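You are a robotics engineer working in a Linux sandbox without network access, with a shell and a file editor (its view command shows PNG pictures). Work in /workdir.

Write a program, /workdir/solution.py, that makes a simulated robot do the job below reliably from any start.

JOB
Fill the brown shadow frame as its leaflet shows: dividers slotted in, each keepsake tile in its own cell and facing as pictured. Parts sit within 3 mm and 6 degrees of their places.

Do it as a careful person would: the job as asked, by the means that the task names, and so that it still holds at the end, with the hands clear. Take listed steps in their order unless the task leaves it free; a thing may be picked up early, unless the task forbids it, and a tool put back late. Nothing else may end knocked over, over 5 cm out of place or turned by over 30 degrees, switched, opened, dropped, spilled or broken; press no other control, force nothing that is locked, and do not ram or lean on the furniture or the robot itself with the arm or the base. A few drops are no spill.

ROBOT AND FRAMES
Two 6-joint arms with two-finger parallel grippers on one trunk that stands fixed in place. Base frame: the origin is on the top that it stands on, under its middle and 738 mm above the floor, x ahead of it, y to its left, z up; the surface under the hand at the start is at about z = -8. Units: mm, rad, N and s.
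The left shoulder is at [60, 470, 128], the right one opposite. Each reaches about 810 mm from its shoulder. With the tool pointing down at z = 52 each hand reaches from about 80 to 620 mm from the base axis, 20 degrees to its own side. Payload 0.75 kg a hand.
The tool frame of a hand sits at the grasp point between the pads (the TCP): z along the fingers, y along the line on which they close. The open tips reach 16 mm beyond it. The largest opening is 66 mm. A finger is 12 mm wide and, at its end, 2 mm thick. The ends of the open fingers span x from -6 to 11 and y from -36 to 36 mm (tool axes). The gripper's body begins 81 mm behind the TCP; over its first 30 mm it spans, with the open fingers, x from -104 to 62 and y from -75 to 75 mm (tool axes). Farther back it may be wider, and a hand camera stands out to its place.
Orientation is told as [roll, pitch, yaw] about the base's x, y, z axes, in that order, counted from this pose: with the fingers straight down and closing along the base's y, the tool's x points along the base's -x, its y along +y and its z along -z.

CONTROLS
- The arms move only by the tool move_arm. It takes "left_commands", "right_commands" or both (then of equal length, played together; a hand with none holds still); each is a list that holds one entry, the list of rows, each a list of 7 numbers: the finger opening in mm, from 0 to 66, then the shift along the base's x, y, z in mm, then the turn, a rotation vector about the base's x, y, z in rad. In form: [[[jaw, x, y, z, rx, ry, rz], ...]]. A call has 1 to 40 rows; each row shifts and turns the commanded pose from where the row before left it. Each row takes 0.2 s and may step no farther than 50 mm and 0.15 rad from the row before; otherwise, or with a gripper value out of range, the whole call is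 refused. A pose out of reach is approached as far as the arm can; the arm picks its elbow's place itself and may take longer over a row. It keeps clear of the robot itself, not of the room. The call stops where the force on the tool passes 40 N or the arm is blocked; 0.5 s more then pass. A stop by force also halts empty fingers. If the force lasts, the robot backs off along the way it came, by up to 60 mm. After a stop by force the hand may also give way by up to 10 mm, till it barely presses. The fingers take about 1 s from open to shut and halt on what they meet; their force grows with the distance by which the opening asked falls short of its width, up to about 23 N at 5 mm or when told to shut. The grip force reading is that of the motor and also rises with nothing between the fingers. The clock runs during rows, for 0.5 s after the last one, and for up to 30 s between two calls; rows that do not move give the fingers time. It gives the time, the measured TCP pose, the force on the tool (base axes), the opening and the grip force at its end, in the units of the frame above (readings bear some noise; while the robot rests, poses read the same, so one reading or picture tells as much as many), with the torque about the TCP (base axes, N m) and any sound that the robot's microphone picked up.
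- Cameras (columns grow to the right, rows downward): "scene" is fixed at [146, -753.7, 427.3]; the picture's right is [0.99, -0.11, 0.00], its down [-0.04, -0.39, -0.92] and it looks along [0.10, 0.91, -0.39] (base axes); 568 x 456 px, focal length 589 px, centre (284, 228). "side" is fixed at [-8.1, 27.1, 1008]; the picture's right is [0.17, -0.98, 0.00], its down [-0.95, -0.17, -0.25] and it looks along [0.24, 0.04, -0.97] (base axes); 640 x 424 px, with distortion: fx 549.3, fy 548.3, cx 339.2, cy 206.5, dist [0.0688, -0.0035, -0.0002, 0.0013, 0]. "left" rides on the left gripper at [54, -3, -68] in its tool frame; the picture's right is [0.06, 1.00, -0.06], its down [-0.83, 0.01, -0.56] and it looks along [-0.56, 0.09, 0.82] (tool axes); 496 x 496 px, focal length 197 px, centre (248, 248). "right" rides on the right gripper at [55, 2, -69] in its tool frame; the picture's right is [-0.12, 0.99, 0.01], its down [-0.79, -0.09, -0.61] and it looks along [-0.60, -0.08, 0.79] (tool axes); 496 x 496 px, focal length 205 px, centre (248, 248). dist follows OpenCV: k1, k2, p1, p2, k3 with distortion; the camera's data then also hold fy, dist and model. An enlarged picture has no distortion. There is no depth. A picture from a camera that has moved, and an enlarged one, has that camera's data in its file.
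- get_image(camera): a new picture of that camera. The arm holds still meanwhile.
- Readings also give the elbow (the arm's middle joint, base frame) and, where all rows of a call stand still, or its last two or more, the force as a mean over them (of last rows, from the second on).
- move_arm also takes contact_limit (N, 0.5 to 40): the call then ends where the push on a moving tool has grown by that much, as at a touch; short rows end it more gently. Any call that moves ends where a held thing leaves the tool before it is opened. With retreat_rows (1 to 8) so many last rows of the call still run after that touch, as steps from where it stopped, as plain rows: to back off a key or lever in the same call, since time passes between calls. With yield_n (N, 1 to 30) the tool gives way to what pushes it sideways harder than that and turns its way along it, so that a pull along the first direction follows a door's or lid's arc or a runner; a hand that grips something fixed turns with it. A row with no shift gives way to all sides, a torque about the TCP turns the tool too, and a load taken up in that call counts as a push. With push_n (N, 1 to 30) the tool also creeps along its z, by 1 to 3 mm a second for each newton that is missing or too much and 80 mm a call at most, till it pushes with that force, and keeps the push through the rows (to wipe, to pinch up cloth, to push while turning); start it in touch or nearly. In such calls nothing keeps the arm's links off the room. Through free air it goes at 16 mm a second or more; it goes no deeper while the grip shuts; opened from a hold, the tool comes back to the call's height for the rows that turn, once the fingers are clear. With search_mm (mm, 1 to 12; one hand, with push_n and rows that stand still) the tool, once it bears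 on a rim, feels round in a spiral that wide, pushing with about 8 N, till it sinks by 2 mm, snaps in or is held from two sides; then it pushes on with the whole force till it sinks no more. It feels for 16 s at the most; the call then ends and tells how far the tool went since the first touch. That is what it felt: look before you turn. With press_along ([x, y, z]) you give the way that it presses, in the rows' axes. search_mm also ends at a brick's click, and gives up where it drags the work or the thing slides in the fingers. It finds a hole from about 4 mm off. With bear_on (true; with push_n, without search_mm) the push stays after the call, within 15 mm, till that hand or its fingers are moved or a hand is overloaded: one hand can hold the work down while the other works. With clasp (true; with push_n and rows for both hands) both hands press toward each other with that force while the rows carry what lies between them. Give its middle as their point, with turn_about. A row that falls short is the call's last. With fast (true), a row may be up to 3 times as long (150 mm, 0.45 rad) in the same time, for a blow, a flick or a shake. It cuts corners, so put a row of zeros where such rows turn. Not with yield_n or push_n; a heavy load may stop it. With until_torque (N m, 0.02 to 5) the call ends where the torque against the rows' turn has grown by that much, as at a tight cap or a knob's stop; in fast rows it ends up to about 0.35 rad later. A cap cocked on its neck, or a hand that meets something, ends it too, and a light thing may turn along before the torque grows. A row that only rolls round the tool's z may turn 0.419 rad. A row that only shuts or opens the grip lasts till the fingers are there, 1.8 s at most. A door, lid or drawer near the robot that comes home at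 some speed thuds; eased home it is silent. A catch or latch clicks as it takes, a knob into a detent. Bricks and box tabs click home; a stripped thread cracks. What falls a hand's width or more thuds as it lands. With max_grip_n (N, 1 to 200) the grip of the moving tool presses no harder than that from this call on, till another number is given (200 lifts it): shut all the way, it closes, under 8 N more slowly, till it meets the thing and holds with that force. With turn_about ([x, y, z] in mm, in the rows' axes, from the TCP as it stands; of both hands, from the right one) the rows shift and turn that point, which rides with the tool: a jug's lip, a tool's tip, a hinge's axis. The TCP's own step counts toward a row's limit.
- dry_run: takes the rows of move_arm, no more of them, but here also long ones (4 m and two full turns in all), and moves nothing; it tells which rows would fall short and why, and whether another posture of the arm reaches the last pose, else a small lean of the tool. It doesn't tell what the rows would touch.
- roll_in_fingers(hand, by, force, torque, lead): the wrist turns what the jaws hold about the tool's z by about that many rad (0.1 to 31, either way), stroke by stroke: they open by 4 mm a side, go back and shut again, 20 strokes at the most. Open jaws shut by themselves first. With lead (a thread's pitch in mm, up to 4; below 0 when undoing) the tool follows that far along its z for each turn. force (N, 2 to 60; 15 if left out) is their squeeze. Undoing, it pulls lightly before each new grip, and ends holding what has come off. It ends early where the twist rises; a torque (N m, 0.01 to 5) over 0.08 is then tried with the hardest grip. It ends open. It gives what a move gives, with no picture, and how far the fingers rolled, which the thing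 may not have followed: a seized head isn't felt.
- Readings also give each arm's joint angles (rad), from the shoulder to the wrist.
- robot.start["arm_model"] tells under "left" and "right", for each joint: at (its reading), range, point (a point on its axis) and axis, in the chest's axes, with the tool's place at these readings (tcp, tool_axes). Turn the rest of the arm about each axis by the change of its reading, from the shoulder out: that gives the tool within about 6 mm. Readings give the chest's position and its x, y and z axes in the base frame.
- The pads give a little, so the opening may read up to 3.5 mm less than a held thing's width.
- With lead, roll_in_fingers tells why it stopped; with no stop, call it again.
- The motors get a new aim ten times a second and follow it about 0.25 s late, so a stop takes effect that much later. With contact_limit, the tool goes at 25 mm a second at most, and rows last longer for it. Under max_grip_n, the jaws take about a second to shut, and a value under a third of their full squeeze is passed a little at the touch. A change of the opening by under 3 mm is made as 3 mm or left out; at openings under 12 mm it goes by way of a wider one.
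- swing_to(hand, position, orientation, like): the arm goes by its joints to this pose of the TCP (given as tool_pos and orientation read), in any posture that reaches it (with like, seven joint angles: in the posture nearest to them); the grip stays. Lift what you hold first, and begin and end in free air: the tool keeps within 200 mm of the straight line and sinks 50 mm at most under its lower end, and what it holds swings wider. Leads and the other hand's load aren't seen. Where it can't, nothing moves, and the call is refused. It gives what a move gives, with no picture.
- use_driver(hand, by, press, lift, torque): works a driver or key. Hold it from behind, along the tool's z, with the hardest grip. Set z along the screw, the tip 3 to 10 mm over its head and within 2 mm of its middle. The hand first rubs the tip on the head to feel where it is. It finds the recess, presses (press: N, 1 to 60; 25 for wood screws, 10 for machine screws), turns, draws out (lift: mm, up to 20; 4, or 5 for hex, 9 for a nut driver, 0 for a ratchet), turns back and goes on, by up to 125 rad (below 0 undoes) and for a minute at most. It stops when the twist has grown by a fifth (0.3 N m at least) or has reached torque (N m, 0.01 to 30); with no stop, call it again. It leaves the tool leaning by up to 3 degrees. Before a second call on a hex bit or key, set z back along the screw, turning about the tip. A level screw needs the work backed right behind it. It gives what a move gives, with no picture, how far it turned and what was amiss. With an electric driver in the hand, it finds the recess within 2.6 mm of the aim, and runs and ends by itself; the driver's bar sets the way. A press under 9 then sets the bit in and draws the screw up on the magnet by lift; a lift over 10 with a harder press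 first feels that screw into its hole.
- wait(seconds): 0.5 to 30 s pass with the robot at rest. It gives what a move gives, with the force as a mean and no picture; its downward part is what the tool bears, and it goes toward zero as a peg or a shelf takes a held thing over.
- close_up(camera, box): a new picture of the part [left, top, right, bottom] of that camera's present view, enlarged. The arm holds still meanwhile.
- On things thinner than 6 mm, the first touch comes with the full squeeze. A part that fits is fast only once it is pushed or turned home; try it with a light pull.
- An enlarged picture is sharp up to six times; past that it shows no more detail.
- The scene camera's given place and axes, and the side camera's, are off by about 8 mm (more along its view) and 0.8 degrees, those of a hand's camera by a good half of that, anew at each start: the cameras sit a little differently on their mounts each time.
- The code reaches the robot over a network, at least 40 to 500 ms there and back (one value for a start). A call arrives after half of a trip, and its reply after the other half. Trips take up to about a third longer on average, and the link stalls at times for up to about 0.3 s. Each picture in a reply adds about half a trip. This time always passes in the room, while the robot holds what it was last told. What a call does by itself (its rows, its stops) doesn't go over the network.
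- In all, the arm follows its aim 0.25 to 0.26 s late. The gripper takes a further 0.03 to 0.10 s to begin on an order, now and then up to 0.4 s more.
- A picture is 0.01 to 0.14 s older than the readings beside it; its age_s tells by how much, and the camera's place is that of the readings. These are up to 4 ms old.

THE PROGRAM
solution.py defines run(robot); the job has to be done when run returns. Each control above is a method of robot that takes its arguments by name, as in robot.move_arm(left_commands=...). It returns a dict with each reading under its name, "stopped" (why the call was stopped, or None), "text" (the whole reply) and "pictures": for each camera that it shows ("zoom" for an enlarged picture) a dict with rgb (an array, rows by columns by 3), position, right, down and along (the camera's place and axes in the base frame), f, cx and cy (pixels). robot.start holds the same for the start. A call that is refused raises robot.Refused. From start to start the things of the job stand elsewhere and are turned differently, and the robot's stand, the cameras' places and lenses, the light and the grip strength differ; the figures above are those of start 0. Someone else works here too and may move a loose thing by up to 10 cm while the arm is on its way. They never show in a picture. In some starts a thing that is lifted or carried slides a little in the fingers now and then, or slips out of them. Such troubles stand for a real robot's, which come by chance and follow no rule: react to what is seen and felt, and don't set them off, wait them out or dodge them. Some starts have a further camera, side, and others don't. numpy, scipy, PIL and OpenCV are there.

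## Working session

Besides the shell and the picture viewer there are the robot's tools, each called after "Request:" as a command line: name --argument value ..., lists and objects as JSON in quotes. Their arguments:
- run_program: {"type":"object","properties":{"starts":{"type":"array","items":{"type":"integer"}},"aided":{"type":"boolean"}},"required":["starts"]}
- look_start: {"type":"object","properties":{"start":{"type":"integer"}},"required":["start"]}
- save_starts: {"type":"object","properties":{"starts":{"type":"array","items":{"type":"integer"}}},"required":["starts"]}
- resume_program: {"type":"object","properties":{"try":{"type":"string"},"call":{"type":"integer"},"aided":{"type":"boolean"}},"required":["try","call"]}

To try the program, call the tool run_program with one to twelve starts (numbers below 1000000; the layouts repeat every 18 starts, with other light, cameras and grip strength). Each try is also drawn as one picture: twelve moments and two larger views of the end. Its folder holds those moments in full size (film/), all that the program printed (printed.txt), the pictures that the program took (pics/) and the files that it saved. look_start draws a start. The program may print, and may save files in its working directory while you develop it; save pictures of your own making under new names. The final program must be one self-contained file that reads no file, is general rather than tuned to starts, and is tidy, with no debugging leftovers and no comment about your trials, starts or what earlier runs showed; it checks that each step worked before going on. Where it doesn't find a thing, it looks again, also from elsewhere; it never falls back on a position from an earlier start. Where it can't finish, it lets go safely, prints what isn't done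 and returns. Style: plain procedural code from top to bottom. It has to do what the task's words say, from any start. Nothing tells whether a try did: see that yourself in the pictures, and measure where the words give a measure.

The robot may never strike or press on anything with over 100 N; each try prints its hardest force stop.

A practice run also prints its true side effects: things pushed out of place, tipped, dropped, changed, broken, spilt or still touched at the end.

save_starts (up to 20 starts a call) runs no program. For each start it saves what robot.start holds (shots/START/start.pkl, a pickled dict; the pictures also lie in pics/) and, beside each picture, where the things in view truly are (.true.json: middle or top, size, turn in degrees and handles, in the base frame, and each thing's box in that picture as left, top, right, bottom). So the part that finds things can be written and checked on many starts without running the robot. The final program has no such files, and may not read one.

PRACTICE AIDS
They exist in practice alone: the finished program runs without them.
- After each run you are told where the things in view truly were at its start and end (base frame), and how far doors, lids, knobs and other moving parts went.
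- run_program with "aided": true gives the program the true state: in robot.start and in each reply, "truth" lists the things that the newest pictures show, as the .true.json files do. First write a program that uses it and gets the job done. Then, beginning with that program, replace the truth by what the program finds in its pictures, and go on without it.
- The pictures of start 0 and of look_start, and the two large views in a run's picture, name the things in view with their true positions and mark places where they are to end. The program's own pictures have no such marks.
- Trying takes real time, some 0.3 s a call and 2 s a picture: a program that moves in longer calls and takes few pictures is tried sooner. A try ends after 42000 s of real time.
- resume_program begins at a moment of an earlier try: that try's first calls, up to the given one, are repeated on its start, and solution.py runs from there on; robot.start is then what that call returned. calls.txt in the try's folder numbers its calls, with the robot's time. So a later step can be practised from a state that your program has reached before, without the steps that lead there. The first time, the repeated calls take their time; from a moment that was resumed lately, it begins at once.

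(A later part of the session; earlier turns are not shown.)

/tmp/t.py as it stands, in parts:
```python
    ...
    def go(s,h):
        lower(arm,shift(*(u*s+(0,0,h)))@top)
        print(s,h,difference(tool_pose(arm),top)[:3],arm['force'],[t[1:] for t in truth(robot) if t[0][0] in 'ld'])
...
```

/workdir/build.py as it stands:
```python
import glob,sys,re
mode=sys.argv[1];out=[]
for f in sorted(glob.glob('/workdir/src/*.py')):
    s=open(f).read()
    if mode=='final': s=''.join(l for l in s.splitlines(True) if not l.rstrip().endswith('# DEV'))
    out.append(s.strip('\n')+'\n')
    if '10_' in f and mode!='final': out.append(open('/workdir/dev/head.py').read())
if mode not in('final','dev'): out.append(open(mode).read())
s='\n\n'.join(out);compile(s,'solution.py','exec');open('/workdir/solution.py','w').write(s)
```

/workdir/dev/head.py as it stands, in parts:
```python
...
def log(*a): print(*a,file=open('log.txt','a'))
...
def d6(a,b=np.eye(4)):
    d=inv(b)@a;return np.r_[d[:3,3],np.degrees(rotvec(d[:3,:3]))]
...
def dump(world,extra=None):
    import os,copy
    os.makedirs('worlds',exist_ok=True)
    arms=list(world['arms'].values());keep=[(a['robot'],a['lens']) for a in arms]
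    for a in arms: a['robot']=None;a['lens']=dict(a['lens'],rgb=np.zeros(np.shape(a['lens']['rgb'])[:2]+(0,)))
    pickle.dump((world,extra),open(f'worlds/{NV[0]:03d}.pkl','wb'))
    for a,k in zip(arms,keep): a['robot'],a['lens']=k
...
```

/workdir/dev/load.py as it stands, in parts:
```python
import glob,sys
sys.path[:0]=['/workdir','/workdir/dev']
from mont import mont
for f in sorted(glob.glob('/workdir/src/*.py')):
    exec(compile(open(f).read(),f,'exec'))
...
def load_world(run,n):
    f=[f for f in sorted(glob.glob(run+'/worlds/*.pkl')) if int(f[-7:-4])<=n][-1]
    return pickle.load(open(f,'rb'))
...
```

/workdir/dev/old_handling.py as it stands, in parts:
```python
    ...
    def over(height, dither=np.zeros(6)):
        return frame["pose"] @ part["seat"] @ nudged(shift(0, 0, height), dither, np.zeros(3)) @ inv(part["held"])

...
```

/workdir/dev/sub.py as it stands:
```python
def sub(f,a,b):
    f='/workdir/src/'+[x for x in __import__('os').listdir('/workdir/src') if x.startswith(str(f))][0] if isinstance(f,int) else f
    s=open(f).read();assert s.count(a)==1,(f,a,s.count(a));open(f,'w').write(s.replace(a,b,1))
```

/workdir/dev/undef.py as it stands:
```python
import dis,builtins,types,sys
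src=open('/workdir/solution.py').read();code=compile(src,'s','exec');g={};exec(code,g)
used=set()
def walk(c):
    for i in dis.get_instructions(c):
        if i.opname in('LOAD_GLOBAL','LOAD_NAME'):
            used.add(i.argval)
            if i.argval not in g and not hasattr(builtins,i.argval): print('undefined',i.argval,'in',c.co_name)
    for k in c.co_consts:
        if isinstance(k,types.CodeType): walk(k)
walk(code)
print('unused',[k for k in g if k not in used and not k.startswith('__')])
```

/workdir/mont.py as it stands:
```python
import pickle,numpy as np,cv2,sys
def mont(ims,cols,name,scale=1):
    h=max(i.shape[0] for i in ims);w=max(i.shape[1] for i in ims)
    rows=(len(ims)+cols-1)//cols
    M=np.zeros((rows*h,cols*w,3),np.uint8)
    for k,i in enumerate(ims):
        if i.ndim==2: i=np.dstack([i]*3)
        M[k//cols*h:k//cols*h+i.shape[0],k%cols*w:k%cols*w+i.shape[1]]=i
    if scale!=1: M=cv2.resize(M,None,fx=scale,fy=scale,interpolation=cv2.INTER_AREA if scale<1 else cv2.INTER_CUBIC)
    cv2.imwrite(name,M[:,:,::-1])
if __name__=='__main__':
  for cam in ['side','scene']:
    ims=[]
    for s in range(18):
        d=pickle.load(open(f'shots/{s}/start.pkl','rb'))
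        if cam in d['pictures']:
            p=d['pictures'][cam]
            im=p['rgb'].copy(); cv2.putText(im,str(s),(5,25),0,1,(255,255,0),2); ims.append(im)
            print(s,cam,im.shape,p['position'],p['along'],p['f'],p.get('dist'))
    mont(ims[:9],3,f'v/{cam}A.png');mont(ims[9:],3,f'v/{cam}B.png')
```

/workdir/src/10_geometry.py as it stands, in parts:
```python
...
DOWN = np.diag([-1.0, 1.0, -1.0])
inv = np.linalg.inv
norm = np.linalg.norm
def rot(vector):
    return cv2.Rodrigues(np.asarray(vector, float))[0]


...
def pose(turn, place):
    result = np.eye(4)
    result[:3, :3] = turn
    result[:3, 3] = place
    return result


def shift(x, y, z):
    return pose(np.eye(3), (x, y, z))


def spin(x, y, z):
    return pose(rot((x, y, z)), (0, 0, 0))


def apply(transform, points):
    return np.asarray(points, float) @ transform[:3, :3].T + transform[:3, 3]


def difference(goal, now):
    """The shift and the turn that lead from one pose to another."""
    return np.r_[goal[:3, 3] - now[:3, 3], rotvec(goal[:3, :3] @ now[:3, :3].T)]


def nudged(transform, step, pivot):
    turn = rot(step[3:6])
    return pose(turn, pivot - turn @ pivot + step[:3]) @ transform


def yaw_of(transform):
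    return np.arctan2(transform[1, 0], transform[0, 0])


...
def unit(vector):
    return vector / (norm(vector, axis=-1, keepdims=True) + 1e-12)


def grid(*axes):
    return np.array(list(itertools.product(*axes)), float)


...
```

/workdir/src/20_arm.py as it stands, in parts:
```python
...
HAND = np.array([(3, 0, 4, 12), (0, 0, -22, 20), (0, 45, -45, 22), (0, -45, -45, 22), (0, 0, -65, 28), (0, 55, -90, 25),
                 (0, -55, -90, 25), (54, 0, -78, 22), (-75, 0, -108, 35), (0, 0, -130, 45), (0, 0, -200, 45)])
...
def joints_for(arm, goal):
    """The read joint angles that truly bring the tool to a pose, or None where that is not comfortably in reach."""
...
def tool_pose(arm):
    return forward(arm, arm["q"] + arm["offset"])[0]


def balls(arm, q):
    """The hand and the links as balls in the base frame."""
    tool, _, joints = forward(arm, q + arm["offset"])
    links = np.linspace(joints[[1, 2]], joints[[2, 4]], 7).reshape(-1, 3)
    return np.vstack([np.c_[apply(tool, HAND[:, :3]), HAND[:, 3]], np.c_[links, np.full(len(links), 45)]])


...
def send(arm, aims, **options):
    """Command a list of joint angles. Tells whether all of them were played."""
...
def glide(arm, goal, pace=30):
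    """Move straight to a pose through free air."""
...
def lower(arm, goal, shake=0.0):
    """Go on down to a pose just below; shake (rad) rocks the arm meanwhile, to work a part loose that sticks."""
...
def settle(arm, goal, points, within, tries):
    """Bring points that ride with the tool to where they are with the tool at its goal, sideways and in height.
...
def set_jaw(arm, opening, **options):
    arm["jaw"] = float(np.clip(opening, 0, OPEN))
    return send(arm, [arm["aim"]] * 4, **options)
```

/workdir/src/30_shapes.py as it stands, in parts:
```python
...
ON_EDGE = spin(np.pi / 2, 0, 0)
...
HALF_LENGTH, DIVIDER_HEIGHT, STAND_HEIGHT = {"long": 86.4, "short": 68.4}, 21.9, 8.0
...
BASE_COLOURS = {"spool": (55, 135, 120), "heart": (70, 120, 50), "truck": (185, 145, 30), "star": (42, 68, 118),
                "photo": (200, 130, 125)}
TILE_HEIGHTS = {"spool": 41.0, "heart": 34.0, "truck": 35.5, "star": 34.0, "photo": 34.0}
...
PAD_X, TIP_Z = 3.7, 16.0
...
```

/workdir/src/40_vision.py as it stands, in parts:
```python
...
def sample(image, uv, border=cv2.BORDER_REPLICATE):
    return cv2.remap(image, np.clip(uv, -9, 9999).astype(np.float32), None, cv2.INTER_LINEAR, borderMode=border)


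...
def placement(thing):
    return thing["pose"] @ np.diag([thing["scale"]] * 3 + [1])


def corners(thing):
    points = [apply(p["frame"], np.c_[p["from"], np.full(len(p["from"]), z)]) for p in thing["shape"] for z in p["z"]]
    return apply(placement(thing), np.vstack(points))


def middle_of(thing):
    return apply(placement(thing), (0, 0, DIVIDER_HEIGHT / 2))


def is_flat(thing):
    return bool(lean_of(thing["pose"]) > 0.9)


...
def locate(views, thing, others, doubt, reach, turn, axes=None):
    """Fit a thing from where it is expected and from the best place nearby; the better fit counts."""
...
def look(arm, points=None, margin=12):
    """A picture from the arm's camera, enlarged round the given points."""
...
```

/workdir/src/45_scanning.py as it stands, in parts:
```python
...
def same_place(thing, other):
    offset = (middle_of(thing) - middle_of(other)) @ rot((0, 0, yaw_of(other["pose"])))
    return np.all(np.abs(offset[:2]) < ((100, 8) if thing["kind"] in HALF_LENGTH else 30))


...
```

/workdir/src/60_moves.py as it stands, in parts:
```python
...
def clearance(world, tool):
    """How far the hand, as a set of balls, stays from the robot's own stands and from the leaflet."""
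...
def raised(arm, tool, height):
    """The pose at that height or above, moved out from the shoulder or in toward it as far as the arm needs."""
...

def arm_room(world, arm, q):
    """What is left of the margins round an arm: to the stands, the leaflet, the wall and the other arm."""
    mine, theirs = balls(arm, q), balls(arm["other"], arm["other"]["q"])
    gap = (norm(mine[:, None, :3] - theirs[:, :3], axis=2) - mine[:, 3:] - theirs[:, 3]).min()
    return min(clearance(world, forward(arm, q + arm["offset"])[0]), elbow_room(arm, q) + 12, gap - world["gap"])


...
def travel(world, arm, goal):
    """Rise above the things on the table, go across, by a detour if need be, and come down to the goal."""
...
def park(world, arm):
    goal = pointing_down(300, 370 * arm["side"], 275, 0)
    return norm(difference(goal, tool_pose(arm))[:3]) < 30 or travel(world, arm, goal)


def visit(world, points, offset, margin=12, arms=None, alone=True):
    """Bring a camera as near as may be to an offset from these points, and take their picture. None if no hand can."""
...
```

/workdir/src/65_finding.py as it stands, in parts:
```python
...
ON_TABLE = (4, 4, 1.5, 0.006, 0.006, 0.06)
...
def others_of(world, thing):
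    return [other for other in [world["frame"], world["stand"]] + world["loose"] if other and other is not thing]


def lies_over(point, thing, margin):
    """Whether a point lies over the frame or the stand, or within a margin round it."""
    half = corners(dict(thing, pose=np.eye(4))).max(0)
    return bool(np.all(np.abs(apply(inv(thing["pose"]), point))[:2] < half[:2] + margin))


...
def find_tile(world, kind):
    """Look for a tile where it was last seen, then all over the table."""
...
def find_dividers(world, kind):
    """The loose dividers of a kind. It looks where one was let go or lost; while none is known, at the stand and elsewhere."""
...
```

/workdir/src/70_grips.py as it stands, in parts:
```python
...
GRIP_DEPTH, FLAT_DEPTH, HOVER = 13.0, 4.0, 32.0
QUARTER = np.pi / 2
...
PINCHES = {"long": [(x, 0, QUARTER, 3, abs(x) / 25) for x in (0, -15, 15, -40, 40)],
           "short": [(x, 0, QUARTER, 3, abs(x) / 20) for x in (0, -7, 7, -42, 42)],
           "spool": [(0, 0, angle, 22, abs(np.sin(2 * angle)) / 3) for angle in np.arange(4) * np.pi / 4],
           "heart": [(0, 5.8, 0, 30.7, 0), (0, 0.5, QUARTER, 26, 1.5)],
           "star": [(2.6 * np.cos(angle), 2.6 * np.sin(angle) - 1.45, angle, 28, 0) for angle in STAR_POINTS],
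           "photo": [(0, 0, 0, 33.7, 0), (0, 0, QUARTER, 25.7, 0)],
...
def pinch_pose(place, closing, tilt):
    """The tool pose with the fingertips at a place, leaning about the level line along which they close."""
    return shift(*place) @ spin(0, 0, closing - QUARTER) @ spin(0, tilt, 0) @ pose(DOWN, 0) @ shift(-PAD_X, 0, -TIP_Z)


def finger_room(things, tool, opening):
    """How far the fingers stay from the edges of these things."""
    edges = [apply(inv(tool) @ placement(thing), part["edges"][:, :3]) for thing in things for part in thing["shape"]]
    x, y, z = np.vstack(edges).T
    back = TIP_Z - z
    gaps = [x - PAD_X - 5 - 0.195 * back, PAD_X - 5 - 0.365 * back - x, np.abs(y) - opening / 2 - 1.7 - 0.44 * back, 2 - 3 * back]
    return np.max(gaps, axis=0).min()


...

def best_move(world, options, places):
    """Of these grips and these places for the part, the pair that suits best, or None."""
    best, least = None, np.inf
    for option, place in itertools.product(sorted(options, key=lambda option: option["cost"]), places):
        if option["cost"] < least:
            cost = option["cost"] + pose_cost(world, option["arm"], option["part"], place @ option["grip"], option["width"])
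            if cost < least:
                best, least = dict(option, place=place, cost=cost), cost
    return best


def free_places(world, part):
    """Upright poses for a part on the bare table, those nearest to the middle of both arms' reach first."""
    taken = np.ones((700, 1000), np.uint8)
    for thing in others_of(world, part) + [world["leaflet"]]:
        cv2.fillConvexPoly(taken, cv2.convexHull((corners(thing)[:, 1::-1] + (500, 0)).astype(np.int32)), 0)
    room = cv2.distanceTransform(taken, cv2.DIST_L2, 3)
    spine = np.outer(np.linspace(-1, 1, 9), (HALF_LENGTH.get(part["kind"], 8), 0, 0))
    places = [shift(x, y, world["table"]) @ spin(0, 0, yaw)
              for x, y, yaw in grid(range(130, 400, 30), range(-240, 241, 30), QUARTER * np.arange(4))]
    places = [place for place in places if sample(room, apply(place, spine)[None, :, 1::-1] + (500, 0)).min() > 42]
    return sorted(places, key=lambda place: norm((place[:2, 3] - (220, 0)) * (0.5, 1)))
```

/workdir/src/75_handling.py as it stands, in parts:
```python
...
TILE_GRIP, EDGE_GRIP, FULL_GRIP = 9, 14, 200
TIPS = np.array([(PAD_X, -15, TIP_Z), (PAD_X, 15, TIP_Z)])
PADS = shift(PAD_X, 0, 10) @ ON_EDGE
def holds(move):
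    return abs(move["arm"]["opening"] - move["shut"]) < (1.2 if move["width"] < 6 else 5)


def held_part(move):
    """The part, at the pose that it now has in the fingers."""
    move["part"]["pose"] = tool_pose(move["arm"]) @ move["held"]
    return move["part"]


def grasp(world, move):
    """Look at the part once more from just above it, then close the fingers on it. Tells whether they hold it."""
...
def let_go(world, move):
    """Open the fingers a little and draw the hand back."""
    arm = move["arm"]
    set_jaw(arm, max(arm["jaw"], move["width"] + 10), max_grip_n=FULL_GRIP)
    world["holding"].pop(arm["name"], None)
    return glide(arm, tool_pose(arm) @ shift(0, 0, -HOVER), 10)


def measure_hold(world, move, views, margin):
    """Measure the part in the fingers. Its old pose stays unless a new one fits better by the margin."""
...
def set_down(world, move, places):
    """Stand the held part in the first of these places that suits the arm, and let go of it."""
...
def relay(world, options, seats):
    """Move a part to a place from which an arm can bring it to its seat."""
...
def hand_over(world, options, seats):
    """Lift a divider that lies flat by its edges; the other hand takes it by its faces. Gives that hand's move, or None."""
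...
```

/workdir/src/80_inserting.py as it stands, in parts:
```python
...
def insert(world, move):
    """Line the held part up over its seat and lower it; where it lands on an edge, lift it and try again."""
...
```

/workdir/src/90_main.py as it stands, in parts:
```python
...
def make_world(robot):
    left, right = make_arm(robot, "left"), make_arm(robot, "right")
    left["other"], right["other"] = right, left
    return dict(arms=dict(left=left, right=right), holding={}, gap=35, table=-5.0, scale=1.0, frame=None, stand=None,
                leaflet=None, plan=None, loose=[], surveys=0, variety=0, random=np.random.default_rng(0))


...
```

```bash
cd /workdir && cp -r src /tmp/src_v1 && cat > /tmp/e.py <<'E'
import sys;sys.path.insert(0,'/workdir/dev')
from sub import sub
def between(f,a,b,new):
    f='/workdir/src/'+f;s=open(f).read();i=s.index(a);j=s.index(b,i) if b else len(s);open(f,'w').write(s[:i]+new+s[j:])
between('70_grips.py','def finger_room','def best_move','''def hand_room(things, tool, opening):
    """How far the fingers, and the rest of the hand, stay from the edges of these things."""
    edges = np.vstack([apply(inv(tool) @ placement(thing), part["edges"][:, :3]) for thing in things for part in thing["shape"]])
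    x, y, back = edges[:, 0] - PAD_X, np.abs(edges[:, 1]), TIP_Z - edges[:, 2]
    gaps = [x - 5 - 0.195 * back, -x - 5 - 0.365 * back, y - opening / 2 - 1.7 - 0.44 * back, 2 - 3 * back]
    return np.max(gaps, axis=0).min(), (norm(edges[::4, None] - HAND[2:, :3], axis=2) - HAND[2:, 3]).min()


def pose_cost(world, arm, part, tool, opening):
    """How awkward it is to grip or let go of a part with the tool there; infinite where that can't be done."""
    above = shift(0, 0, HOVER) @ tool
    room = min(clearance(world, tool), clearance(world, above))
    q = joints_for(arm, tool) if room > 6 else None
    if q is None or any(joints_for(arm, off) is None for off in (shift(0, 0, 8) @ above, tool @ shift(0, 0, -HOVER - 12))):
        return np.inf
    fingers, body = hand_room(others_of(world, part), tool, opening)
    body = min(body, (apply(tool, HAND[2:, :3])[:, 2] - HAND[2:, 3]).min() - world["table"])
    tight = [(5 - fingers) / 2, (12 - body) / 4, (25 - room) / 12, (0.9 - q[2]) / 0.2, (0.8 - q[4]) / 0.3, (abs(q[5]) - 1.8) / 0.7]
    return np.sum(np.maximum(tight, 0) ** 2) + 0.1 * abs(q[5]) if body > 3 else np.inf


def pinches_of(part, by_end):
    """Tool poses on a part, each with the width that it pinches and a cost. A flat divider is pinched by its edges."""
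    scale, kind, tilts = part["scale"], part["kind"], (0, -0.25, 0.25, -0.5, 0.5)
    level, spots = shift(0, 0, TILE_HEIGHTS.get(kind, DIVIDER_HEIGHT) * scale - GRIP_DEPTH), PINCHES[kind]
    if is_flat(part):
        roll = -QUARTER * np.sign(part["pose"][2, 1])
        level = shift(0, 0, DIVIDER_HEIGHT * scale / 2) @ spin(roll, 0, 0) @ shift(0, 0, -FLAT_DEPTH)
        spots = [(end * (HALF_LENGTH[kind] - x), 0, QUARTER, DIVIDER_HEIGHT, abs(x - 14) / 20) for end in (-1, 1) for x in (8, 14, 26)]
    elif by_end:
        spots, tilts = [(end * (HALF_LENGTH[kind] - 14), 0, QUARTER, 3, 0) for end in (-1, 1)], (-0.8, -0.65, -0.5, 0.5, 0.65, 0.8)
    pinches = [(level @ pinch_pose((x * scale, y * scale, 0), closing + flip, tilt), width * scale, cost + 4 * abs(tilt))
               for (x, y, closing, width, cost), flip, tilt in itertools.product(spots, (0, np.pi), tilts)]
    return [pinch for pinch in pinches if is_flat(part) or not by_end or pinch[0][0, 2] * pinch[0][0, 3] < 0]


def grip_options(world, part, arms=None, by_end=False):
    """The ways in which the arms can grip a part. A divider is gripped by an end if it is to be handed over."""
    options = []
    for arm, (grip, width, cost) in itertools.product(arms or world["arms"].values(), pinches_of(part, by_end)):
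        opening = width + (10 if part["kind"] in HALF_LENGTH else 16)
        cost += world["variety"] * world["random"].random() + pose_cost(world, arm, part, part["pose"] @ grip, opening)
        if np.isfinite(cost):
            options.append(dict(arm=arm, part=part, grip=grip, width=width, opening=opening, cost=cost))
    return sorted(options, key=lambda option: option["cost"])


''')
between('70_grips.py','def free_places',None,'''def room_at(things, points):
    """How far points on the table lie from these things."""
    bare = np.ones((900, 1200), np.uint8)
    for thing in things:
        cv2.fillConvexPoly(bare, cv2.convexHull((corners(thing)[:, 1::-1] + (600, 200)).astype(np.int32)), 0)
    return sample(cv2.distanceTransform(bare, cv2.DIST_L2, 3), np.array(points)[..., 1::-1] + (600, 200))


def free_places(world, part):
    """Upright poses for a part on the bare table, those nearest to the middle of both arms' reach first."""
    spine = np.outer(np.linspace(-1, 1, 9), (HALF_LENGTH.get(part["kind"], 8), 0, 0))
    places = [shift(x, y, world["table"]) @ spin(0, 0, yaw)
              for x, y, yaw in grid(range(130, 400, 30), range(-240, 241, 30), QUARTER * np.arange(4))]
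    rooms = room_at(others_of(world, part) + [world["leaflet"]], [apply(place, spine) for place in places]).min(1)
    places = [place for place, room in zip(places, rooms) if room > 42]
    return sorted(places, key=lambda place: norm((place[:2, 3] - (220, 0)) * (0.5, 1)))


def hands_gap(arm, tool, other_tool):
    return gap_between(balls(arm, joints_for(arm, tool)), balls(arm["other"], joints_for(arm["other"], other_tool)))


def plan_taking(world, giving, seats):
    """Where the other hand can take a divider over, and by which grip, so as to reach a seat with it. Or None."""
    giver, part, taker = giving["arm"], giving["part"], giving["arm"]["other"]
    roll, turns = (-taker["side"] * np.pi / 4, (0, np.pi)) if is_flat(part) else (0, QUARTER * np.array([1, -1, 0.6, -0.6, 1.4, -1.4]))
    for x, turn in itertools.product((220, 170, 280), turns):
        meeting = shift(x, 0, world["table"] + 130) @ spin(roll, 0, 0) @ spin(0, 0, turn)
        if pose_cost(world, giver, part, meeting @ giving["grip"], 0) < 4:
            options = [option for option in grip_options(world, dict(part, pose=meeting), [taker])
                       if hands_gap(giver, meeting @ giving["grip"], meeting @ option["grip"]) > 12]
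            taking = best_move(world, [dict(option, part=part, meeting=meeting) for option in options], seats)
            if taking:
                return taking
    return None


def is_wedged(world, part):
    """Whether a divider stands askew with one end in a slot of the stand, or has been seen to lift the stand."""
    if part["kind"] not in HALF_LENGTH or is_flat(part) or not lies_over(middle_of(part), world["stand"], 0):
        return False
    local = inv(placement(world["stand"])) @ placement(part)
    slope = np.tan(yaw_of(local))
    at_blocks = local[1, 3] + slope * (np.array([-55, 55]) - local[0, 3])
    return (0.075 < abs(slope) < 0.15 and np.abs(at_blocks % 40 - 20).min() < 4) or any(same_place(part, it) for it in world["stuck"])


def plan_press(world, giving, alone):
    """The tool pose in which the free hand best holds the stand down against the lift of the other, or None."""
    def from_edges(point):
        return np.r_[(70, 80) - point[:2], (70, 80) + point[:2]]

    arm, stand, lifting = giving["arm"]["other"], placement(world["stand"]), giving["part"]["pose"] @ giving["grip"]
    levers = np.maximum(from_edges(apply(inv(stand) @ lifting, (PAD_X, 0, TIP_Z))), 1)
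    for spot in sorted(grid(range(-60, 61, 10), range(-70, 71, 7), (STAND_HEIGHT,)), key=lambda at: -(from_edges(at) / levers).min()):
        for closing, tilt in itertools.product(yaw_of(giving["part"]["pose"]) + QUARTER * np.arange(4), (0, -0.3, 0.3)):
            tool = pinch_pose(apply(stand, spot) + (0, 0, 2), closing, tilt)
            if hand_room(others_of(world, None), tool, 0)[0] > 5 and pose_cost(world, arm, None, tool, 0) < 6:
                if alone or hands_gap(arm, tool, lifting) > 15:
                    return tool
    return None


def plan_drag(world, part):
    """The shortest shift of the stand after which one hand reaches a divider's end while the other holds the stand."""
    stand = world["stand"]
    arm = max(world["arms"].values(), key=lambda arm: norm(arm["points"][0] - stand["pose"][:3, 3]))
    toward = unit((arm["points"][0] - stand["pose"][:3, 3]) * (1, 1, 0))
    staying = [thing for thing in world["loose"] if not lies_over(middle_of(thing), stand, 0)]
    outline = apply(placement(stand), grid(range(-90, 91, 20), range(-80, 81, 20), (0,)))
    for far, turn in itertools.product(range(10, 131, 10), (0, -0.5, 0.5, -1, 1)):
        drag = shift(*(far * rot((0, 0, turn)) @ toward))
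        moved = dict(world, stand=dict(stand, pose=drag @ stand["pose"]), loose=staying)
        if room_at(staying + [world["frame"], world["leaflet"]], [apply(drag, outline)]).min() > 3:
            options = grip_options(moved, dict(part, pose=drag @ part["pose"]), [arm], by_end=True)
            if options:
                return dict(options[0], part=part, drag=drag)
    return None
''')
sub(60,'''    mine, theirs = balls(arm, q), balls(arm["other"], arm["other"]["q"])
    gap = (norm(mine[:, None, :3] - theirs[:, :3], axis=2) - mine[:, 3:] - theirs[:, 3]).min()
''','''    gap = gap_between(balls(arm, q), balls(arm["other"], arm["other"]["q"]))
''')
sub(60,'''def arm_room(''','''def gap_between(some, others):
    return (norm(some[:, None, :3] - others[:, :3], axis=2) - some[:, 3:] - others[:, 3]).min()


def arm_room(''')
sub(90,"loose=[], surveys","loose=[], stuck=[], surveys")
E
python3 /tmp/e.py; cat >> dev/sub.py <<'E'
def between(f,a,b,new):
    f='/workdir/src/'+[x for x in __import__('os').listdir('/workdir/src') if x.startswith(str(f))][0]
    s=open(f).read();i=s.index(a);j=s.index(b,i) if b else len(s);open(f,'w').write(s[:i]+new+s[j:])
E
cat > dev/c3.py <<'E'
exec(open('/workdir/dev/load.py').read())
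for run in sorted(glob.glob('runs/023_*')):
    w,(kind,seats,parts)=pickle.load(open(sorted(glob.glob(run+'/worlds/*'))[0],'rb'));w['stuck']=[]
    places=[w['frame']['pose']@s for s in seats]
    for p in w['loose']:
        if not is_wedged(w,p): continue
        t=time.time();o=grip_options(w,p,by_end=True);R=[x for x in o if x['arm']['name']=='right']
        print(run,p['kind'],middle_of(p),len(o),[round(x['cost'],1) for x in R])
        if not R:
            g=plan_drag(w,p);print('  drag',g and (g['drag'][:2,3],g['cost'],plan_press(w,g,True) is not None),time.time()-t)
            if not g: continue
            for th in w['loose']:
                if lies_over(middle_of(th),w['stand'],0): th['pose']=g['drag']@th['pose']
            w['stand']['pose']=g['drag']@w['stand']['pose'];R=[g]
        pr=plan_press(w,R[0],False)
        print('  press',pr is not None and (apply(inv(placement(w['stand']))@pr,(PAD_X,0,16)),pr[:3,2]),'grip',apply(inv(placement(w['stand']))@p['pose']@R[0]['grip'],(PAD_X,0,16)),R[0]['grip'][:3,2],time.time()-t)
        tk=plan_taking(w,R[0],places);print('  take',tk and (tk['cost'],d6(tk['meeting']),d6(tk['grip']@pose(DOWN,0))),time.time()-t)
E
python3 dev/c3.py
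```

```text
runs/023_start2 long [202.06 271.25  12.86] 18 [np.float64(2.9), np.float64(3.3), np.float64(4.9), np.float64(4.9), np.float64(5.0), np.float64(8.6)]
  press (array([-0.  , 34.99,  9.97]), array([ 0.,  0., -1.])) grip [-80.57  21.98  18.08] [ 0.61  0.   -0.8 ] 2.0262176990509033
  take (np.float64(2.9328578811283665), array([220.  ,   0.  , 123.07,   0.  ,   0.  ,  90.  ]), array([18.95,  0.  , 25.26,  0.  ,  0.  ,  0.  ])) 2.3998186588287354
runs/023_start5 long [265.85 341.48  15.87] 11 []
  drag (array([-67.93, -16.89]), np.float64(22.2455235130733), True) 1.5045075416564941
  press (array([-10.  ,  42.  ,  10.05]), array([ 0.02, -0.29, -0.96])) grip [-59.57  59.28  16.32] [ 0.72  0.   -0.7 ] 2.2743663787841797
  take (np.float64(2.54956710632797), array([220.  ,   0.  , 128.26,   0.  ,   0.  ,  90.  ]), array([ 3.7 ,  0.  , 24.39,  0.  ,  0.  ,  0.  ])) 2.6367907524108887
runs/023_start8 long [310.27 215.79  14.92] 15 [np.float64(2.7), np.float64(3.1), np.float64(3.5), np.float64(3.7), np.float64(4.0)]
  press (array([-20.  , -14.  ,  10.01]), array([ 0.05, -0.29, -0.96])) grip [-70.58  32.96  16.67] [ 0.61  0.   -0.8 ] 0.7542345523834229
  take (np.float64(2.872593999350415), array([220.  ,   0.  , 126.35,   0.  ,   0.  ,  90.  ]), array([ 19.36,  -0.  ,  24.62,  44.53,  -0.  , 174.4 ])) 1.0927348136901855
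runs/023_start8 long [271.13 210.07  15.56] 15 [np.float64(2.1), np.float64(2.8), np.float64(3.0), np.float64(3.3), np.float64(6.9)]
  press (array([-10.  , -14.  ,  10.01]), array([ 0.05, -0.29, -0.96])) grip [-65.18  72.37  17.17] [ 0.48  0.   -0.88] 1.421018362045288
  take (np.float64(3.607063092458463), array([220.  ,   0.  , 126.35,   0.  ,   0.  ,  90.  ]), array([10.92,  0.  , 21.07,  0.  , 28.65,  0.  ])) 1.7448430061340332
```

```bash
cd /workdir && cat > dev/c4.py <<'E'
exec(open('/workdir/dev/load.py').read())
w,(kind,seats,parts)=load_world('runs/023_start5',31);w['stuck']=[]
p=[p for p in parts if is_wedged(w,p)][0];r=w['arms']['right']
print(w['frame']['pose'][:3,3],w['stand']['pose'][:3,3])
for far in (0,10,20,30,40,50):
  for turn in (0,.6):
    d=shift(*(far*rot((0,0,turn))@unit((r['points'][0]-w['stand']['pose'][:3,3])*(1,1,0))))
    out=[]
    for g,wd,c in pinches_of(p,True):
        t=d@p['pose']@g
        if t[1,2]<.55 or t[2,0]>0: continue
        q=joints_for(r,t)
        out.append((round(t[1,2],2),q is not None,[joints_for(r,o) is not None for o in (shift(0,0,40)@t,t@shift(0,0,-44))],round(hand_room([w['frame']],t,13)[1])))
    print(far,turn,str(out).replace('np.float64','').replace('True','1').replace('False','0'))
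E
python3 dev/c4.py
```

```text
[169.27 113.22  -1.74] [330.37 327.25  -2.36]
0 0 [((0.72), 0, [0, 0], 4), ((0.6), 0, [0, 0], 16)]
0 0.6 [((0.72), 0, [0, 0], 4), ((0.6), 0, [0, 0], 16)]
10 0 [((0.72), 0, [0, 1], 4), ((0.6), 0, [0, 0], 15)]
10 0.6 [((0.72), 0, [0, 1], 8), ((0.6), 0, [0, 0], 18)]
20 0 [((0.72), 0, [0, 1], 3), ((0.6), 0, [0, 0], 15)]
20 0.6 [((0.72), 0, [0, 1], 12), ((0.6), 0, [0, 0], 21)]
30 0 [((0.72), 0, [0, 1], 3), ((0.6), 0, [0, 0], 15)]
30 0.6 [((0.72), 0, [0, 1], 13), ((0.6), 0, [0, 0], 21)]
40 0 [((0.72), 1, [1, 1], 3), ((0.6), 0, [0, 1], 15)]
40 0.6 [((0.72), 0, [0, 1], 12), ((0.6), 0, [0, 0], 19)]
50 0 [((0.72), 1, [1, 1], 2), ((0.6), 0, [0, 1], 14)]
50 0.6 [((0.72), 1, [1, 1], 12), ((0.6), 0, [0, 1], 18)]
```

```bash
cd /workdir && cat > /tmp/e.py <<'E'
import sys;sys.path.insert(0,'/workdir/dev')
from sub import sub,between
between(70,'def plan_drag',None,'''def plan_lift(world, part):
    """A grip on a wedged divider's end for the arm that is farther off, with the slide of the stand that it needs. Or None."""
    stand, plans = world["stand"], []
    arm = max(world["arms"].values(), key=lambda arm: norm(arm["points"][0] - stand["pose"][:3, 3]))
    toward = unit((arm["points"][0] - stand["pose"][:3, 3]) * (1, 1, 0))
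    staying = [thing for thing in world["loose"] if not lies_over(middle_of(thing), stand, 0)]
    outline = apply(placement(stand), grid(range(-90, 91, 20), range(-80, 81, 20), (0,)))
    for far, turn in [(0, 0)] + list(itertools.product(range(25, 131, 15), (0, -0.5, 0.5, -1, 1))):
        slide = far * rot((0, 0, turn)) @ toward
        if not far:
            options = grip_options(world, part, [arm], by_end=True)
        elif room_at(staying + [world["frame"], world["leaflet"]], [outline + slide]).min() > 3:
            moved = dict(world, stand=dict(stand, pose=shift(*slide) @ stand["pose"]), loose=staying)
            options = grip_options(moved, dict(part, pose=shift(*slide * (1 - 8 / far)) @ part["pose"]), [arm], by_end=True)
        else:
            continue
        plans += [dict(option, part=part, slide=slide, cost=option["cost"] + 8 * (far > 0) + far / 20) for option in options[:1]]
        if plans and plans[-1]["cost"] < 17:
            break
    return min(plans, key=lambda plan: plan["cost"], default=None)
''')
between(75,'def grasp','def let_go','''def grasp(world, move):
    """Look at the part once more from just above it, then close the fingers on it. Tells whether they hold it."""
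    arm, part, grip = move["arm"], move["part"], move["grip"]
    divider, flat, offered = part["kind"] in HALF_LENGTH, is_flat(part), "meeting" in move
    part["sure"], arm["jaw"] = False, 50.0
    if not travel(world, arm, part["pose"] @ grip @ shift(0, 0, -HOVER - 12 * flat)):
        return False
    move["view"] = look(arm, None if divider else corners(part))
    axes = part["pose"] @ shift(0, 0, DIVIDER_HEIGHT / 2) @ ON_EDGE if flat else part["pose"]
    doubt = (3, 3, 3, 0.06, 0.03, 0.04) if abs(axes[2, 2]) < 0.998 else (3, 3, 1.5, 0.008, 0.008, 0.04)
    found = locate([move["view"]], part, others_of(world, part), doubt, (30, 7) if divider and not offered else 7, 0.04, axes)
    log("hover", move["view"]["n"], round(found["score"], 2), found["count"], d6(found["pose"], part["pose"]))  # DEV
    if found["score"] < (0.35 if offered else 0.45) or found["count"] < 30:
        return False
    part["pose"], arm["jaw"] = found["pose"], move["opening"]
    goal = part["pose"] @ grip
    settle(arm, goal @ shift(0, 0, -GRIP_DEPTH - 6), TIPS, (1.0, 1.5), 7)
    if not lower(arm, goal):
        return False
    if flat:
        log("  pressing", arm["force"], difference(tool_pose(arm), goal)[:3])  # DEV
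        send(arm, [arm["q"] + arm["sag"]] * 3)
        log("  pressing", arm["force"], difference(tool_pose(arm), goal)[:3])  # DEV
    elif norm(apply(tool_pose(arm), TIPS) - apply(goal, TIPS), axis=1).max() > 2:
        settle(arm, goal, TIPS, (1.2, 1.2), 3)
    miss = difference(inv(goal) @ tool_pose(arm) @ PADS, PADS)
    set_jaw(arm, 0, max_grip_n=EDGE_GRIP if flat else FULL_GRIP if divider else TILE_GRIP)
    set_jaw(arm, 0)
    move["held"] = inv(grip @ nudged(np.eye(4), miss * (1, 0, 1, 0, 1, 0), PADS[:3, 3]))
    move["shut"], move["lay"] = arm["opening"], [part["pose"]] * flat
    log("shut", arm["opening"], round(move["width"], 1), miss)  # DEV
    world["holding"][arm["name"]] = move
    if max(0.8, move["width"] - 5.5) < arm["opening"] < move["width"] + 3:
        return True
    let_go(world, move)
    return False


''')
sub(75,'''    doubt = (3, 3, 0.5, 0.008, 0.008, 0.08) if part["kind"] in HALF_LENGTH else (3, 2, 1.5, 0.02, 0.06, 0.06)''',
'''    doubt = (3, 3, 0.5, 0.008, 0.008, 0.08) if move["width"] < 6 else (3, 2, 1.5, 0.2 if move["lay"] else 0.02, 0.06, 0.06)''')
between(75,'def pick','def set_down','''def lift(world, move):
    """Grip a part and lift it. Tells whether it came along."""
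    arm = move["arm"]
    log("== pick", move["part"]["kind"], arm["name"], round(move["cost"], 1), d6(move["grip"] @ pose(DOWN, 0)))  # DEV
    return grasp(world, move) and glide(arm, raised(arm, tool_pose(arm), tool_pose(arm)[2, 3] + HOVER), 10) and holds(move)


def pick(world, move):
    """Lift a part and see that it came alone and how it hangs. A divider that brings the stand along is put back."""
    arm, part, stand = move["arm"], move["part"], world["stand"]
    if not (park(world, arm["other"]) and lift(world, move)):
        return False
    stood = dict(part)
    held_part(move)
    if part["kind"] in BASE_COLOURS:
        measure_hold(world, move, [look(arm, corners(part))], 0)
    elif lies_over(middle_of(stood), stand, 0) and not move["lay"]:
        others = [thing for thing in others_of(world, stand) if thing is not part]
        before, after = (locate([view], stand, others + [divider], ON_TABLE, 12, 0.08)["score"]
                         for view, divider in ((move["view"], stood), (look(arm), part)))
        log("  stand stays?", round(before, 2), round(after, 2))  # DEV
        if after < 0.6 * before:
            world["stuck"].append(stood)
            lower(arm, stood["pose"] @ inv(move["held"]))
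            held_part(move)
            let_go(world, move)
            return False
    return True


''')
between(75,'def hand_over',None,'''def hand_over(world, giving, taking):
    """Pass a divider from hand to hand. Tells whether the second hand has it."""
    giver, taker, part = giving["arm"], taking["arm"], giving["part"]
    if not (park(world, taker) and travel(world, giver, taking["meeting"] @ giving["grip"]) and holds(giving)):
        return False
    measure_hold(world, giving, [look(giver, corners(held_part(giving)))], 0)
    view = visit(world, corners(part), (-90, 110 * taker["side"], 230), arms=[taker], alone=False)
    if view:
        axes = part["pose"] @ shift(0, 0, DIVIDER_HEIGHT / 2)
        seen = locate([view], part, others_of(world, part), (4, 4, 4, 0.05, 0.05, 0.03), 12, 0.05, axes)
        log("  offered", view["n"], round(seen["score"], 2), seen["count"], d6(seen["pose"], part["pose"]))  # DEV
        part["pose"] = seen["pose"] if seen["score"] > 0.4 else part["pose"]
    if not (holds(giving) and grasp(dict(world, gap=-10), taking)):
        glide(taker, tool_pose(taker) @ shift(0, 0, -HOVER))
        return False
    let_go(world, giving)
    glide(giver, tool_pose(giver) @ shift(0, 0, -50))
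    return park(world, giver) and holds(taking)


def slide_stand(world, arm, way):
    """Push the stand along the table with the fingertips that bear on it; they trail their aim by about a centimetre."""
    stand, start = world["stand"], tool_pose(arm)
    lower(arm, shift(*(way + 10 * unit(way) - (0, 0, PRESS))) @ start)
    moved = difference(tool_pose(arm), start)[:3] * (1, 1, 0)
    log("slid", way, moved, arm["force"])  # DEV
    for thing in [thing for thing in world["loose"] if lies_over(middle_of(thing), stand, 0)] + [stand]:
        thing.update(pose=shift(*moved) @ thing["pose"], sure=False)
    world["slid"] = world["slid"] + moved


def lift_wedged(world, giving, press):
    """Hold the stand down, and either slide it into the other hand's reach or let that hand lift the divider out."""
    giver, helper, lifted = giving["arm"], giving["arm"]["other"], False
    helper["jaw"] = 0.0
    if not (park(world, giver) and travel(world, helper, press @ shift(0, 0, -45))):
        return False
    settle(helper, press @ shift(0, 0, -30), TIPS, (2, 2), 4)
    if lower(helper, press) and lower(helper, shift(0, 0, -PRESS) @ press):
        log("press", helper["force"], difference(tool_pose(helper), press)[:3])  # DEV
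        if giving["slide"].any():
            slide_stand(world, helper, giving["slide"])
        else:
            lifted = lift(dict(world, gap=0), giving) and glide(giver, tool_pose(giver) @ shift(0, 0, -130)) and holds(giving)
        if lifted and norm(world["slid"]) > 30 and park(world, giver):
            held_part(giving)
            slide_stand(world, helper, -world["slid"])
    return glide(helper, tool_pose(helper) @ shift(0, 0, -45), 10) and lifted
''')
sub(75,"TILE_GRIP, EDGE_GRIP, FULL_GRIP = 9, 14, 200","TILE_GRIP, EDGE_GRIP, FULL_GRIP = 9, 14, 200\nPRESS = 8.0")
sub(90,"stuck=[], surveys","stuck=[], slid=np.zeros(3),\n                surveys")
sub(90,'''        lying = [move["from"]] if "from" in move else []
        set_down(world, move, lying + free_places(world, move["part"]))''','''        set_down(world, move, move["lay"] + free_places(world, move["part"]))''')
between(90,'def fetch','def put_in','''def fetch_wedged(world, giving, press, places):
    taking = None if giving["slide"].any() else plan_taking(world, giving, places)
    return taking if lift_wedged(world, giving, press) and taking and hand_over(world, giving, taking) else None


def plan_passing(world, part, places):
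    """The grips of both hands for passing a divider to the one that then reaches one of these places, or None."""
    options = [option for arm in world["arms"].values() for option in grip_options(world, part, [arm], by_end=True)[:3]]
    plans = ((giving, plan_taking(world, giving, places)) for giving in sorted(options, key=lambda option: option["cost"]))
    return next((plan for plan in plans if plan[1]), None)


def fetch(world, kind, seats):
    """Get a part of this kind into a hand that can reach its seat. Gives that move, or None if it takes another go."""
    parts = find_dividers(world, kind) if kind in HALF_LENGTH else find_tile(world, kind)
    places = [world["frame"]["pose"] @ seat for seat in seats]
    dump(world, (kind, seats, parts))  # DEV
    astray = [part for part in parts if lies_over(middle_of(part), world["frame"], 0)]
    parts = astray[:1] or [part for part in parts if not is_flat(part) and not is_wedged(world, part)] or parts[:1]
    if not parts:
        return None
    giving = is_wedged(world, parts[0]) and plan_lift(world, parts[0])
    press = plan_press(world, giving) if giving else None
    if press is not None:
        return fetch_wedged(world, giving, press, places)
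    options = [option for part in parts if not is_flat(part) for option in grip_options(world, part)]
    move = best_move(world, options, places)
    if not move or move["cost"] > min(option["cost"] for option in options) + 6:
        passing = kind in HALF_LENGTH and plan_passing(world, parts[0], places)
        if passing:
            return passing[1] if pick(world, passing[0]) and hand_over(world, *passing) else None
        passing = is_flat(parts[0]) and plan_passing(world, parts[0], free_places(world, parts[0])[:8])
        if (passing and pick(world, passing[0]) and hand_over(world, *passing)) or (options and relay(world, options, places)):
            return None
    return move if move and pick(world, move) else None


''')
sub(70,"def plan_press(world, giving, alone):","def plan_press(world, giving):")
sub(70,"if alone or hands_gap","if giving[\"slide\"].any() or hands_gap")
sub(65,'''        doubt = (4, 4, 3, 0.04, 0.04 if is_flat(divider) else 0.01, 0.05)
''','''        doubt = (4, 4, 3, 0.04, 0.04 if is_flat(divider) else 0.01, 0.05)
        if is_flat(divider) and lifted:
            starts = [axes @ spin(roll, 0, 0) @ inv(axes) @ start for start in starts for roll in (0, -0.35, 0.35)]
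            doubt = (4, 4, 5, 0.15, 0.08, 0.05)
''')
sub(90,"for attempt in range(7):","for attempt in range(9):")
sub(90,"max(0, attempt - 1)","np.clip(attempt - 2, 0, 3)")
E
python3 /tmp/e.py && python3 build.py dev && python3 dev/undef.py
```

```text
unused ['STAT', 'load_view', 'save', 'resume', 'truth', 'run']
```

Request:
run_program --starts '[8,5,2,0]'

```text
start 8: the program ran to its end; ended at 1441 s after 791 calls; force stops 0; side effects: none; picture: runs/026_start8/film.png
truly, at the start (base frame, mm): shadow frame middle [191.0, -27.0, 8.0], turned 173.0 degrees; long divider middle [274.0, 214.0, 13.0], turned -79.0 degrees; short divider middle [334.0, 229.0, 13.0], turned 109.0 degrees; long divider middle [314.0, 220.0, 13.0], turned -79.0 degrees; short divider middle [396.0, 243.0, 13.0], turned 107.0 degrees; toy truck tile middle [350.0, -161.0, 12.0], turned 120.0 degrees; thread spool tile middle [384.0, -390.0, 15.0], turned -48.0 degrees; heart tile middle [57.0, -152.0, 11.0], turned 45.0 degrees; star tile middle [174.0, -291.0, 11.0], turned -94.0 degrees; photo block tile middle [304.0, -255.0, 11.0], turned 109.0 degrees; divider stand middle [338.0, 226.0, 2.0], turned -73.0 degrees; frame leaflet middle [570.0, 74.0, 116.0], turned -82.0 degrees; pink album page middle [316.0, -533.0, 14.0], turned -124.0 degrees
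truly, at the end (base frame, mm): shadow frame middle [188.0, -27.0, 8.0], turned 173.0 degrees; long divider middle [185.0, -50.0, 10.0], turned -7.0 degrees; short divider middle [159.0, -24.0, 10.0], turned 83.0 degrees; long divider middle [190.0, -5.0, 10.0], turned -7.0 degrees; short divider middle [216.0, -31.0, 10.0], turned 83.0 degrees; toy truck tile middle [187.0, -26.0, 17.0], turned 173.0 degrees; thread spool tile middle [240.0, -79.0, 20.0], turned -7.0 degrees; heart tile middle [125.0, -65.0, 16.0], turned 172.0 degrees; star tile middle [249.0, 10.0, 16.0], turned 173.0 degrees; photo block tile middle [136.0, 25.0, 16.0], turned 173.0 degrees; pink album page middle [316.0, -533.0, 14.0], turned -124.0 degrees; divider stand middle [344.0, 177.0, 2.0], turned -46.0 degrees; title cover middle [387.0, -581.0, 12.0], turned -124.0 degrees; page rest middle [346.0, -641.0, 2.0], turned -124.0 degrees; back cover middle [234.0, -653.0, 30.0], turned -124.0 degrees; yellow album page middle [458.0, -630.0, 14.0], turned -124.0 degrees
The frame is filled as its leaflet shows.
r loRvr loL.? loLr loRvr loL.~? shLr shL.? shL[STOP stopped in row 9 (left hand): the h]vr shR[STOP stopped in row 6 (right hand): the ]vr shR.? heR.? spR.? trR.? phR.? stR[STOP stopped in row 9 (right hand): the ]v stR.? pics 158 cpu 214

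start 5: the program ran to its end; ended at 1469 s after 779 calls; force stops 0; side effects: none; picture: runs/026_start5/film.png
truly, at the start (base frame, mm): shadow frame middle [170.0, 111.0, 10.0], turned -105.0 degrees; long divider middle [267.0, 342.0, 16.0], turned -86.0 degrees; short divider middle [352.0, 327.0, 16.0], turned 88.0 degrees; long divider middle [313.0, 328.0, 16.0], turned -92.0 degrees; short divider middle [391.0, 325.0, 16.0], turned 88.0 degrees; toy truck tile middle [163.0, -121.0, 15.0], turned -90.0 degrees; thread spool tile middle [336.0, -352.0, 17.0], turned -114.0 degrees; heart tile middle [412.0, -250.0, 14.0], turned -101.0 degrees; star tile middle [257.0, -138.0, 14.0], turned -178.0 degrees; photo block tile middle [36.0, -180.0, 14.0], turned -141.0 degrees; frame leaflet middle [494.0, 29.0, 122.0], turned -94.0 degrees; divider stand middle [332.0, 328.0, 5.0], turned -92.0 degrees
truly, at the end (base frame, mm): shadow frame middle [158.0, 56.0, 10.0], turned -103.0 degrees; long divider middle [136.0, 61.0, 13.0], turned -103.0 degrees; short divider middle [164.0, 83.0, 13.0], turned 167.0 degrees; long divider middle [179.0, 51.0, 13.0], turned -103.0 degrees; short divider middle [151.0, 29.0, 13.0], turned 168.0 degrees; toy truck tile middle [158.0, 57.0, 20.0], turned 77.0 degrees; thread spool tile middle [102.0, 12.0, 22.0], turned -103.0 degrees; heart tile middle [127.0, 121.0, 19.0], turned 78.0 degrees; star tile middle [188.0, -7.0, 19.0], turned 77.0 degrees; photo block tile middle [213.0, 102.0, 19.0], turned 77.0 degrees; title cover middle [327.0, -487.0, 14.0], turned -93.0 degrees; pink album page middle [227.0, -482.0, 15.0], turned -93.0 degrees; divider stand middle [219.0, 224.0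, 5.0], turned -90.0 degrees; yellow album page middle [426.0, -491.0, 15.0], turned -93.0 degrees; page rest middle [323.0, -564.0, 5.0], turned -93.0 degrees; back cover middle [221.0, -638.0, 31.0], turned -93.0 degrees
The frame is filled as its leaflet shows.
r loL.?r loR[STOP stopped in row 5 (right hand): the ]vr loR[STOP stopped in row 6 (right hand): the ]vr[DRY left hand would fall short: row 12, ] loL[STOP None ['left hand out of reach, appr]r loLr....?r shL.? shL.? heRv heL.? spR spR.? trR.? phR.? stR.~? pics 154 cpu 183

start 2: the program ran to its end; ended at 6669 s after 26364 calls; force stops 0; side effects: none; picture: runs/026_start2/film.png
truly, at the start (base frame, mm): shadow frame middle [329.0, 18.0, 7.0], turned -87.0 degrees; long divider middle [143.0, 287.0, 13.0], turned -85.0 degrees; short divider middle [238.0, 283.0, 13.0], turned 115.0 degrees; long divider middle [203.0, 270.0, 13.0], turned -89.0 degrees; short divider middle [278.0, 288.0, 13.0], turned 97.0 degrees; toy truck tile middle [160.0, 17.0, 12.0], turned -121.0 degrees; thread spool tile middle [221.0, -190.0, 15.0], turned 18.0 degrees; heart tile middle [470.0, -302.0, 11.0], turned 97.0 degrees; star tile middle [359.0, -381.0, 11.0], turned 41.0 degrees; photo block tile middle [434.0, -169.0, 11.0], turned -161.0 degrees; frame leaflet middle [554.0, 118.0, 123.0], turned -76.0 degrees; divider stand middle [218.0, 281.0, 2.0], turned -83.0 degrees; pink album page middle [287.0, -511.0, 14.0], turned -104.0 degrees; title cover middle [375.0, -534.0, 13.0], turned -104.0 degrees
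truly, at the end (base frame, mm): shadow frame middle [329.0, 19.0, 7.0], turned -87.0 degrees; long divider middle [352.0, 20.0, 10.0], turned -87.0 degrees; short divider middle [102.0, -22.0, 33.0], turned -157.0 degrees; long divider middle [120.0, -139.0, -5.0], turned -14.0 degrees; short divider middle [120.0, 17.0, 54.0], turned 176.0 degrees; toy truck tile middle [164.0, 25.0, 12.0], turned -120.0 degrees; thread spool tile middle [221.0, -190.0, 15.0], turned 18.0 degrees; heart tile middle [470.0, -302.0, 11.0], turned 97.0 degrees; star tile middle [359.0, -381.0, 11.0], turned 41.0 degrees; photo block tile middle [434.0, -169.0, 11.0], turned -161.0 degrees; divider stand middle [120.0, -32.0, 24.0], turned -10.0 degrees; pink album page middle [287.0, -511.0, 14.0], turned -104.0 degrees; title cover middle [375.0, -534.0, 13.0], turned -104.0 degrees; yellow album page middle [463.0, -556.0, 14.0], turned -104.0 degrees; page rest middle [356.0, -607.0, 2.0], turned -104.0 degrees; back cover middle [250.0, -657.0, 30.0], turned -104.0 degrees
Not in the frame: long divider, short divider, short divider, spool tile, heart tile, truck tile, star tile, photo tile.
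r loL......~? loR[STOP stopped in row 6 (right hand): the ]v loR[STOP stopped in row 5 (right hand): the ]v loR[DRY left hand would fall short: row 19 (][DRY left hand would fall short: row 1 (r][DRY left hand would fall short: row 1 (r][DRY left hand would fall short: row 1 (r][DRY left hand would fall short: row 1 (r]v[DRY left hand would fall short: row 1 (r][DRY left hand would fall short: row 1 (r][DRY left hand would fall short: row 1 (r][DRY left hand would fall short: row 1 (r][DRY left hand would fall short: row 1 (r][DRY left hand would fall short: row 1 (r][DRY left hand would fall  pics 65 cpu 1368

start 0: the program ran to its end; ended at 954 s after 546 calls; force stops 0; side effects: none; picture: runs/026_start0/film.png
truly, at the start (base frame, mm): shadow frame middle [232.0, -112.0, 6.0], turned 130.0 degrees; long divider middle [255.0, 340.0, 11.0], turned -110.0 degrees; short divider middle [314.0, 314.0, 11.0], turned 73.0 degrees; long divider middle [295.0, 317.0, 11.0], turned -114.0 degrees; short divider middle [353.0, 302.0, 11.0], turned 73.0 degrees; toy truck tile middle [160.0, 180.0, 10.0], turned 142.0 degrees; thread spool tile middle [314.0, 130.0, 13.0], turned 77.0 degrees; heart tile middle [429.0, -220.0, 9.0], turned -64.0 degrees; star tile middle [345.0, 40.0, 9.0], turned 77.0 degrees; photo block tile middle [304.0, -237.0, 9.0], turned 66.0 degrees; divider stand middle [295.0, 320.0, 0.0], turned -107.0 degrees; frame leaflet middle [553.0, 166.0, 120.0], turned -75.0 degrees
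truly, at the end (base frame, mm): shadow frame middle [231.0, -112.0, 6.0], turned 129.0 degrees; long divider middle [248.0, -98.0, 8.0], turned -51.0 degrees; short divider middle [212.0, -90.0, 8.0], turned -140.0 degrees; long divider middle [213.0, -127.0, 8.0], turned 129.0 degrees; short divider middle [248.0, -134.0, 8.0], turned 40.0 degrees; toy truck tile middle [231.0, -112.0, 15.0], turned 130.0 degrees; thread spool tile middle [232.0, -185.0, 18.0], turned 130.0 degrees; heart tile middle [159.0, -96.0, 14.0], turned 130.0 degrees; star tile middle [301.0, -127.0, 14.0], turned 129.0 degrees; photo block tile middle [229.0, -39.0, 14.0], turned 129.0 degrees; title cover middle [355.0, -459.0, 10.0], turned -75.0 degrees; divider stand middle [297.0, 319.0, 0.0], turned -107.0 degrees; pink album page middle [269.0, -482.0, 11.0], turned -75.0 degrees; yellow album page middle [441.0, -435.0, 11.0], turned -75.0 degrees; page rest middle [373.0, -526.0, 0.0], turned -75.0 degrees; frame leaflet middle [553.0, 166.0, 120.0], turned -75.0 degrees
The frame is filled as its leaflet shows.
r loL...~? loL.? shL.? shL.? heR.~? spR.? trL..? phR.? stR.? pics 126 cpu 103
```

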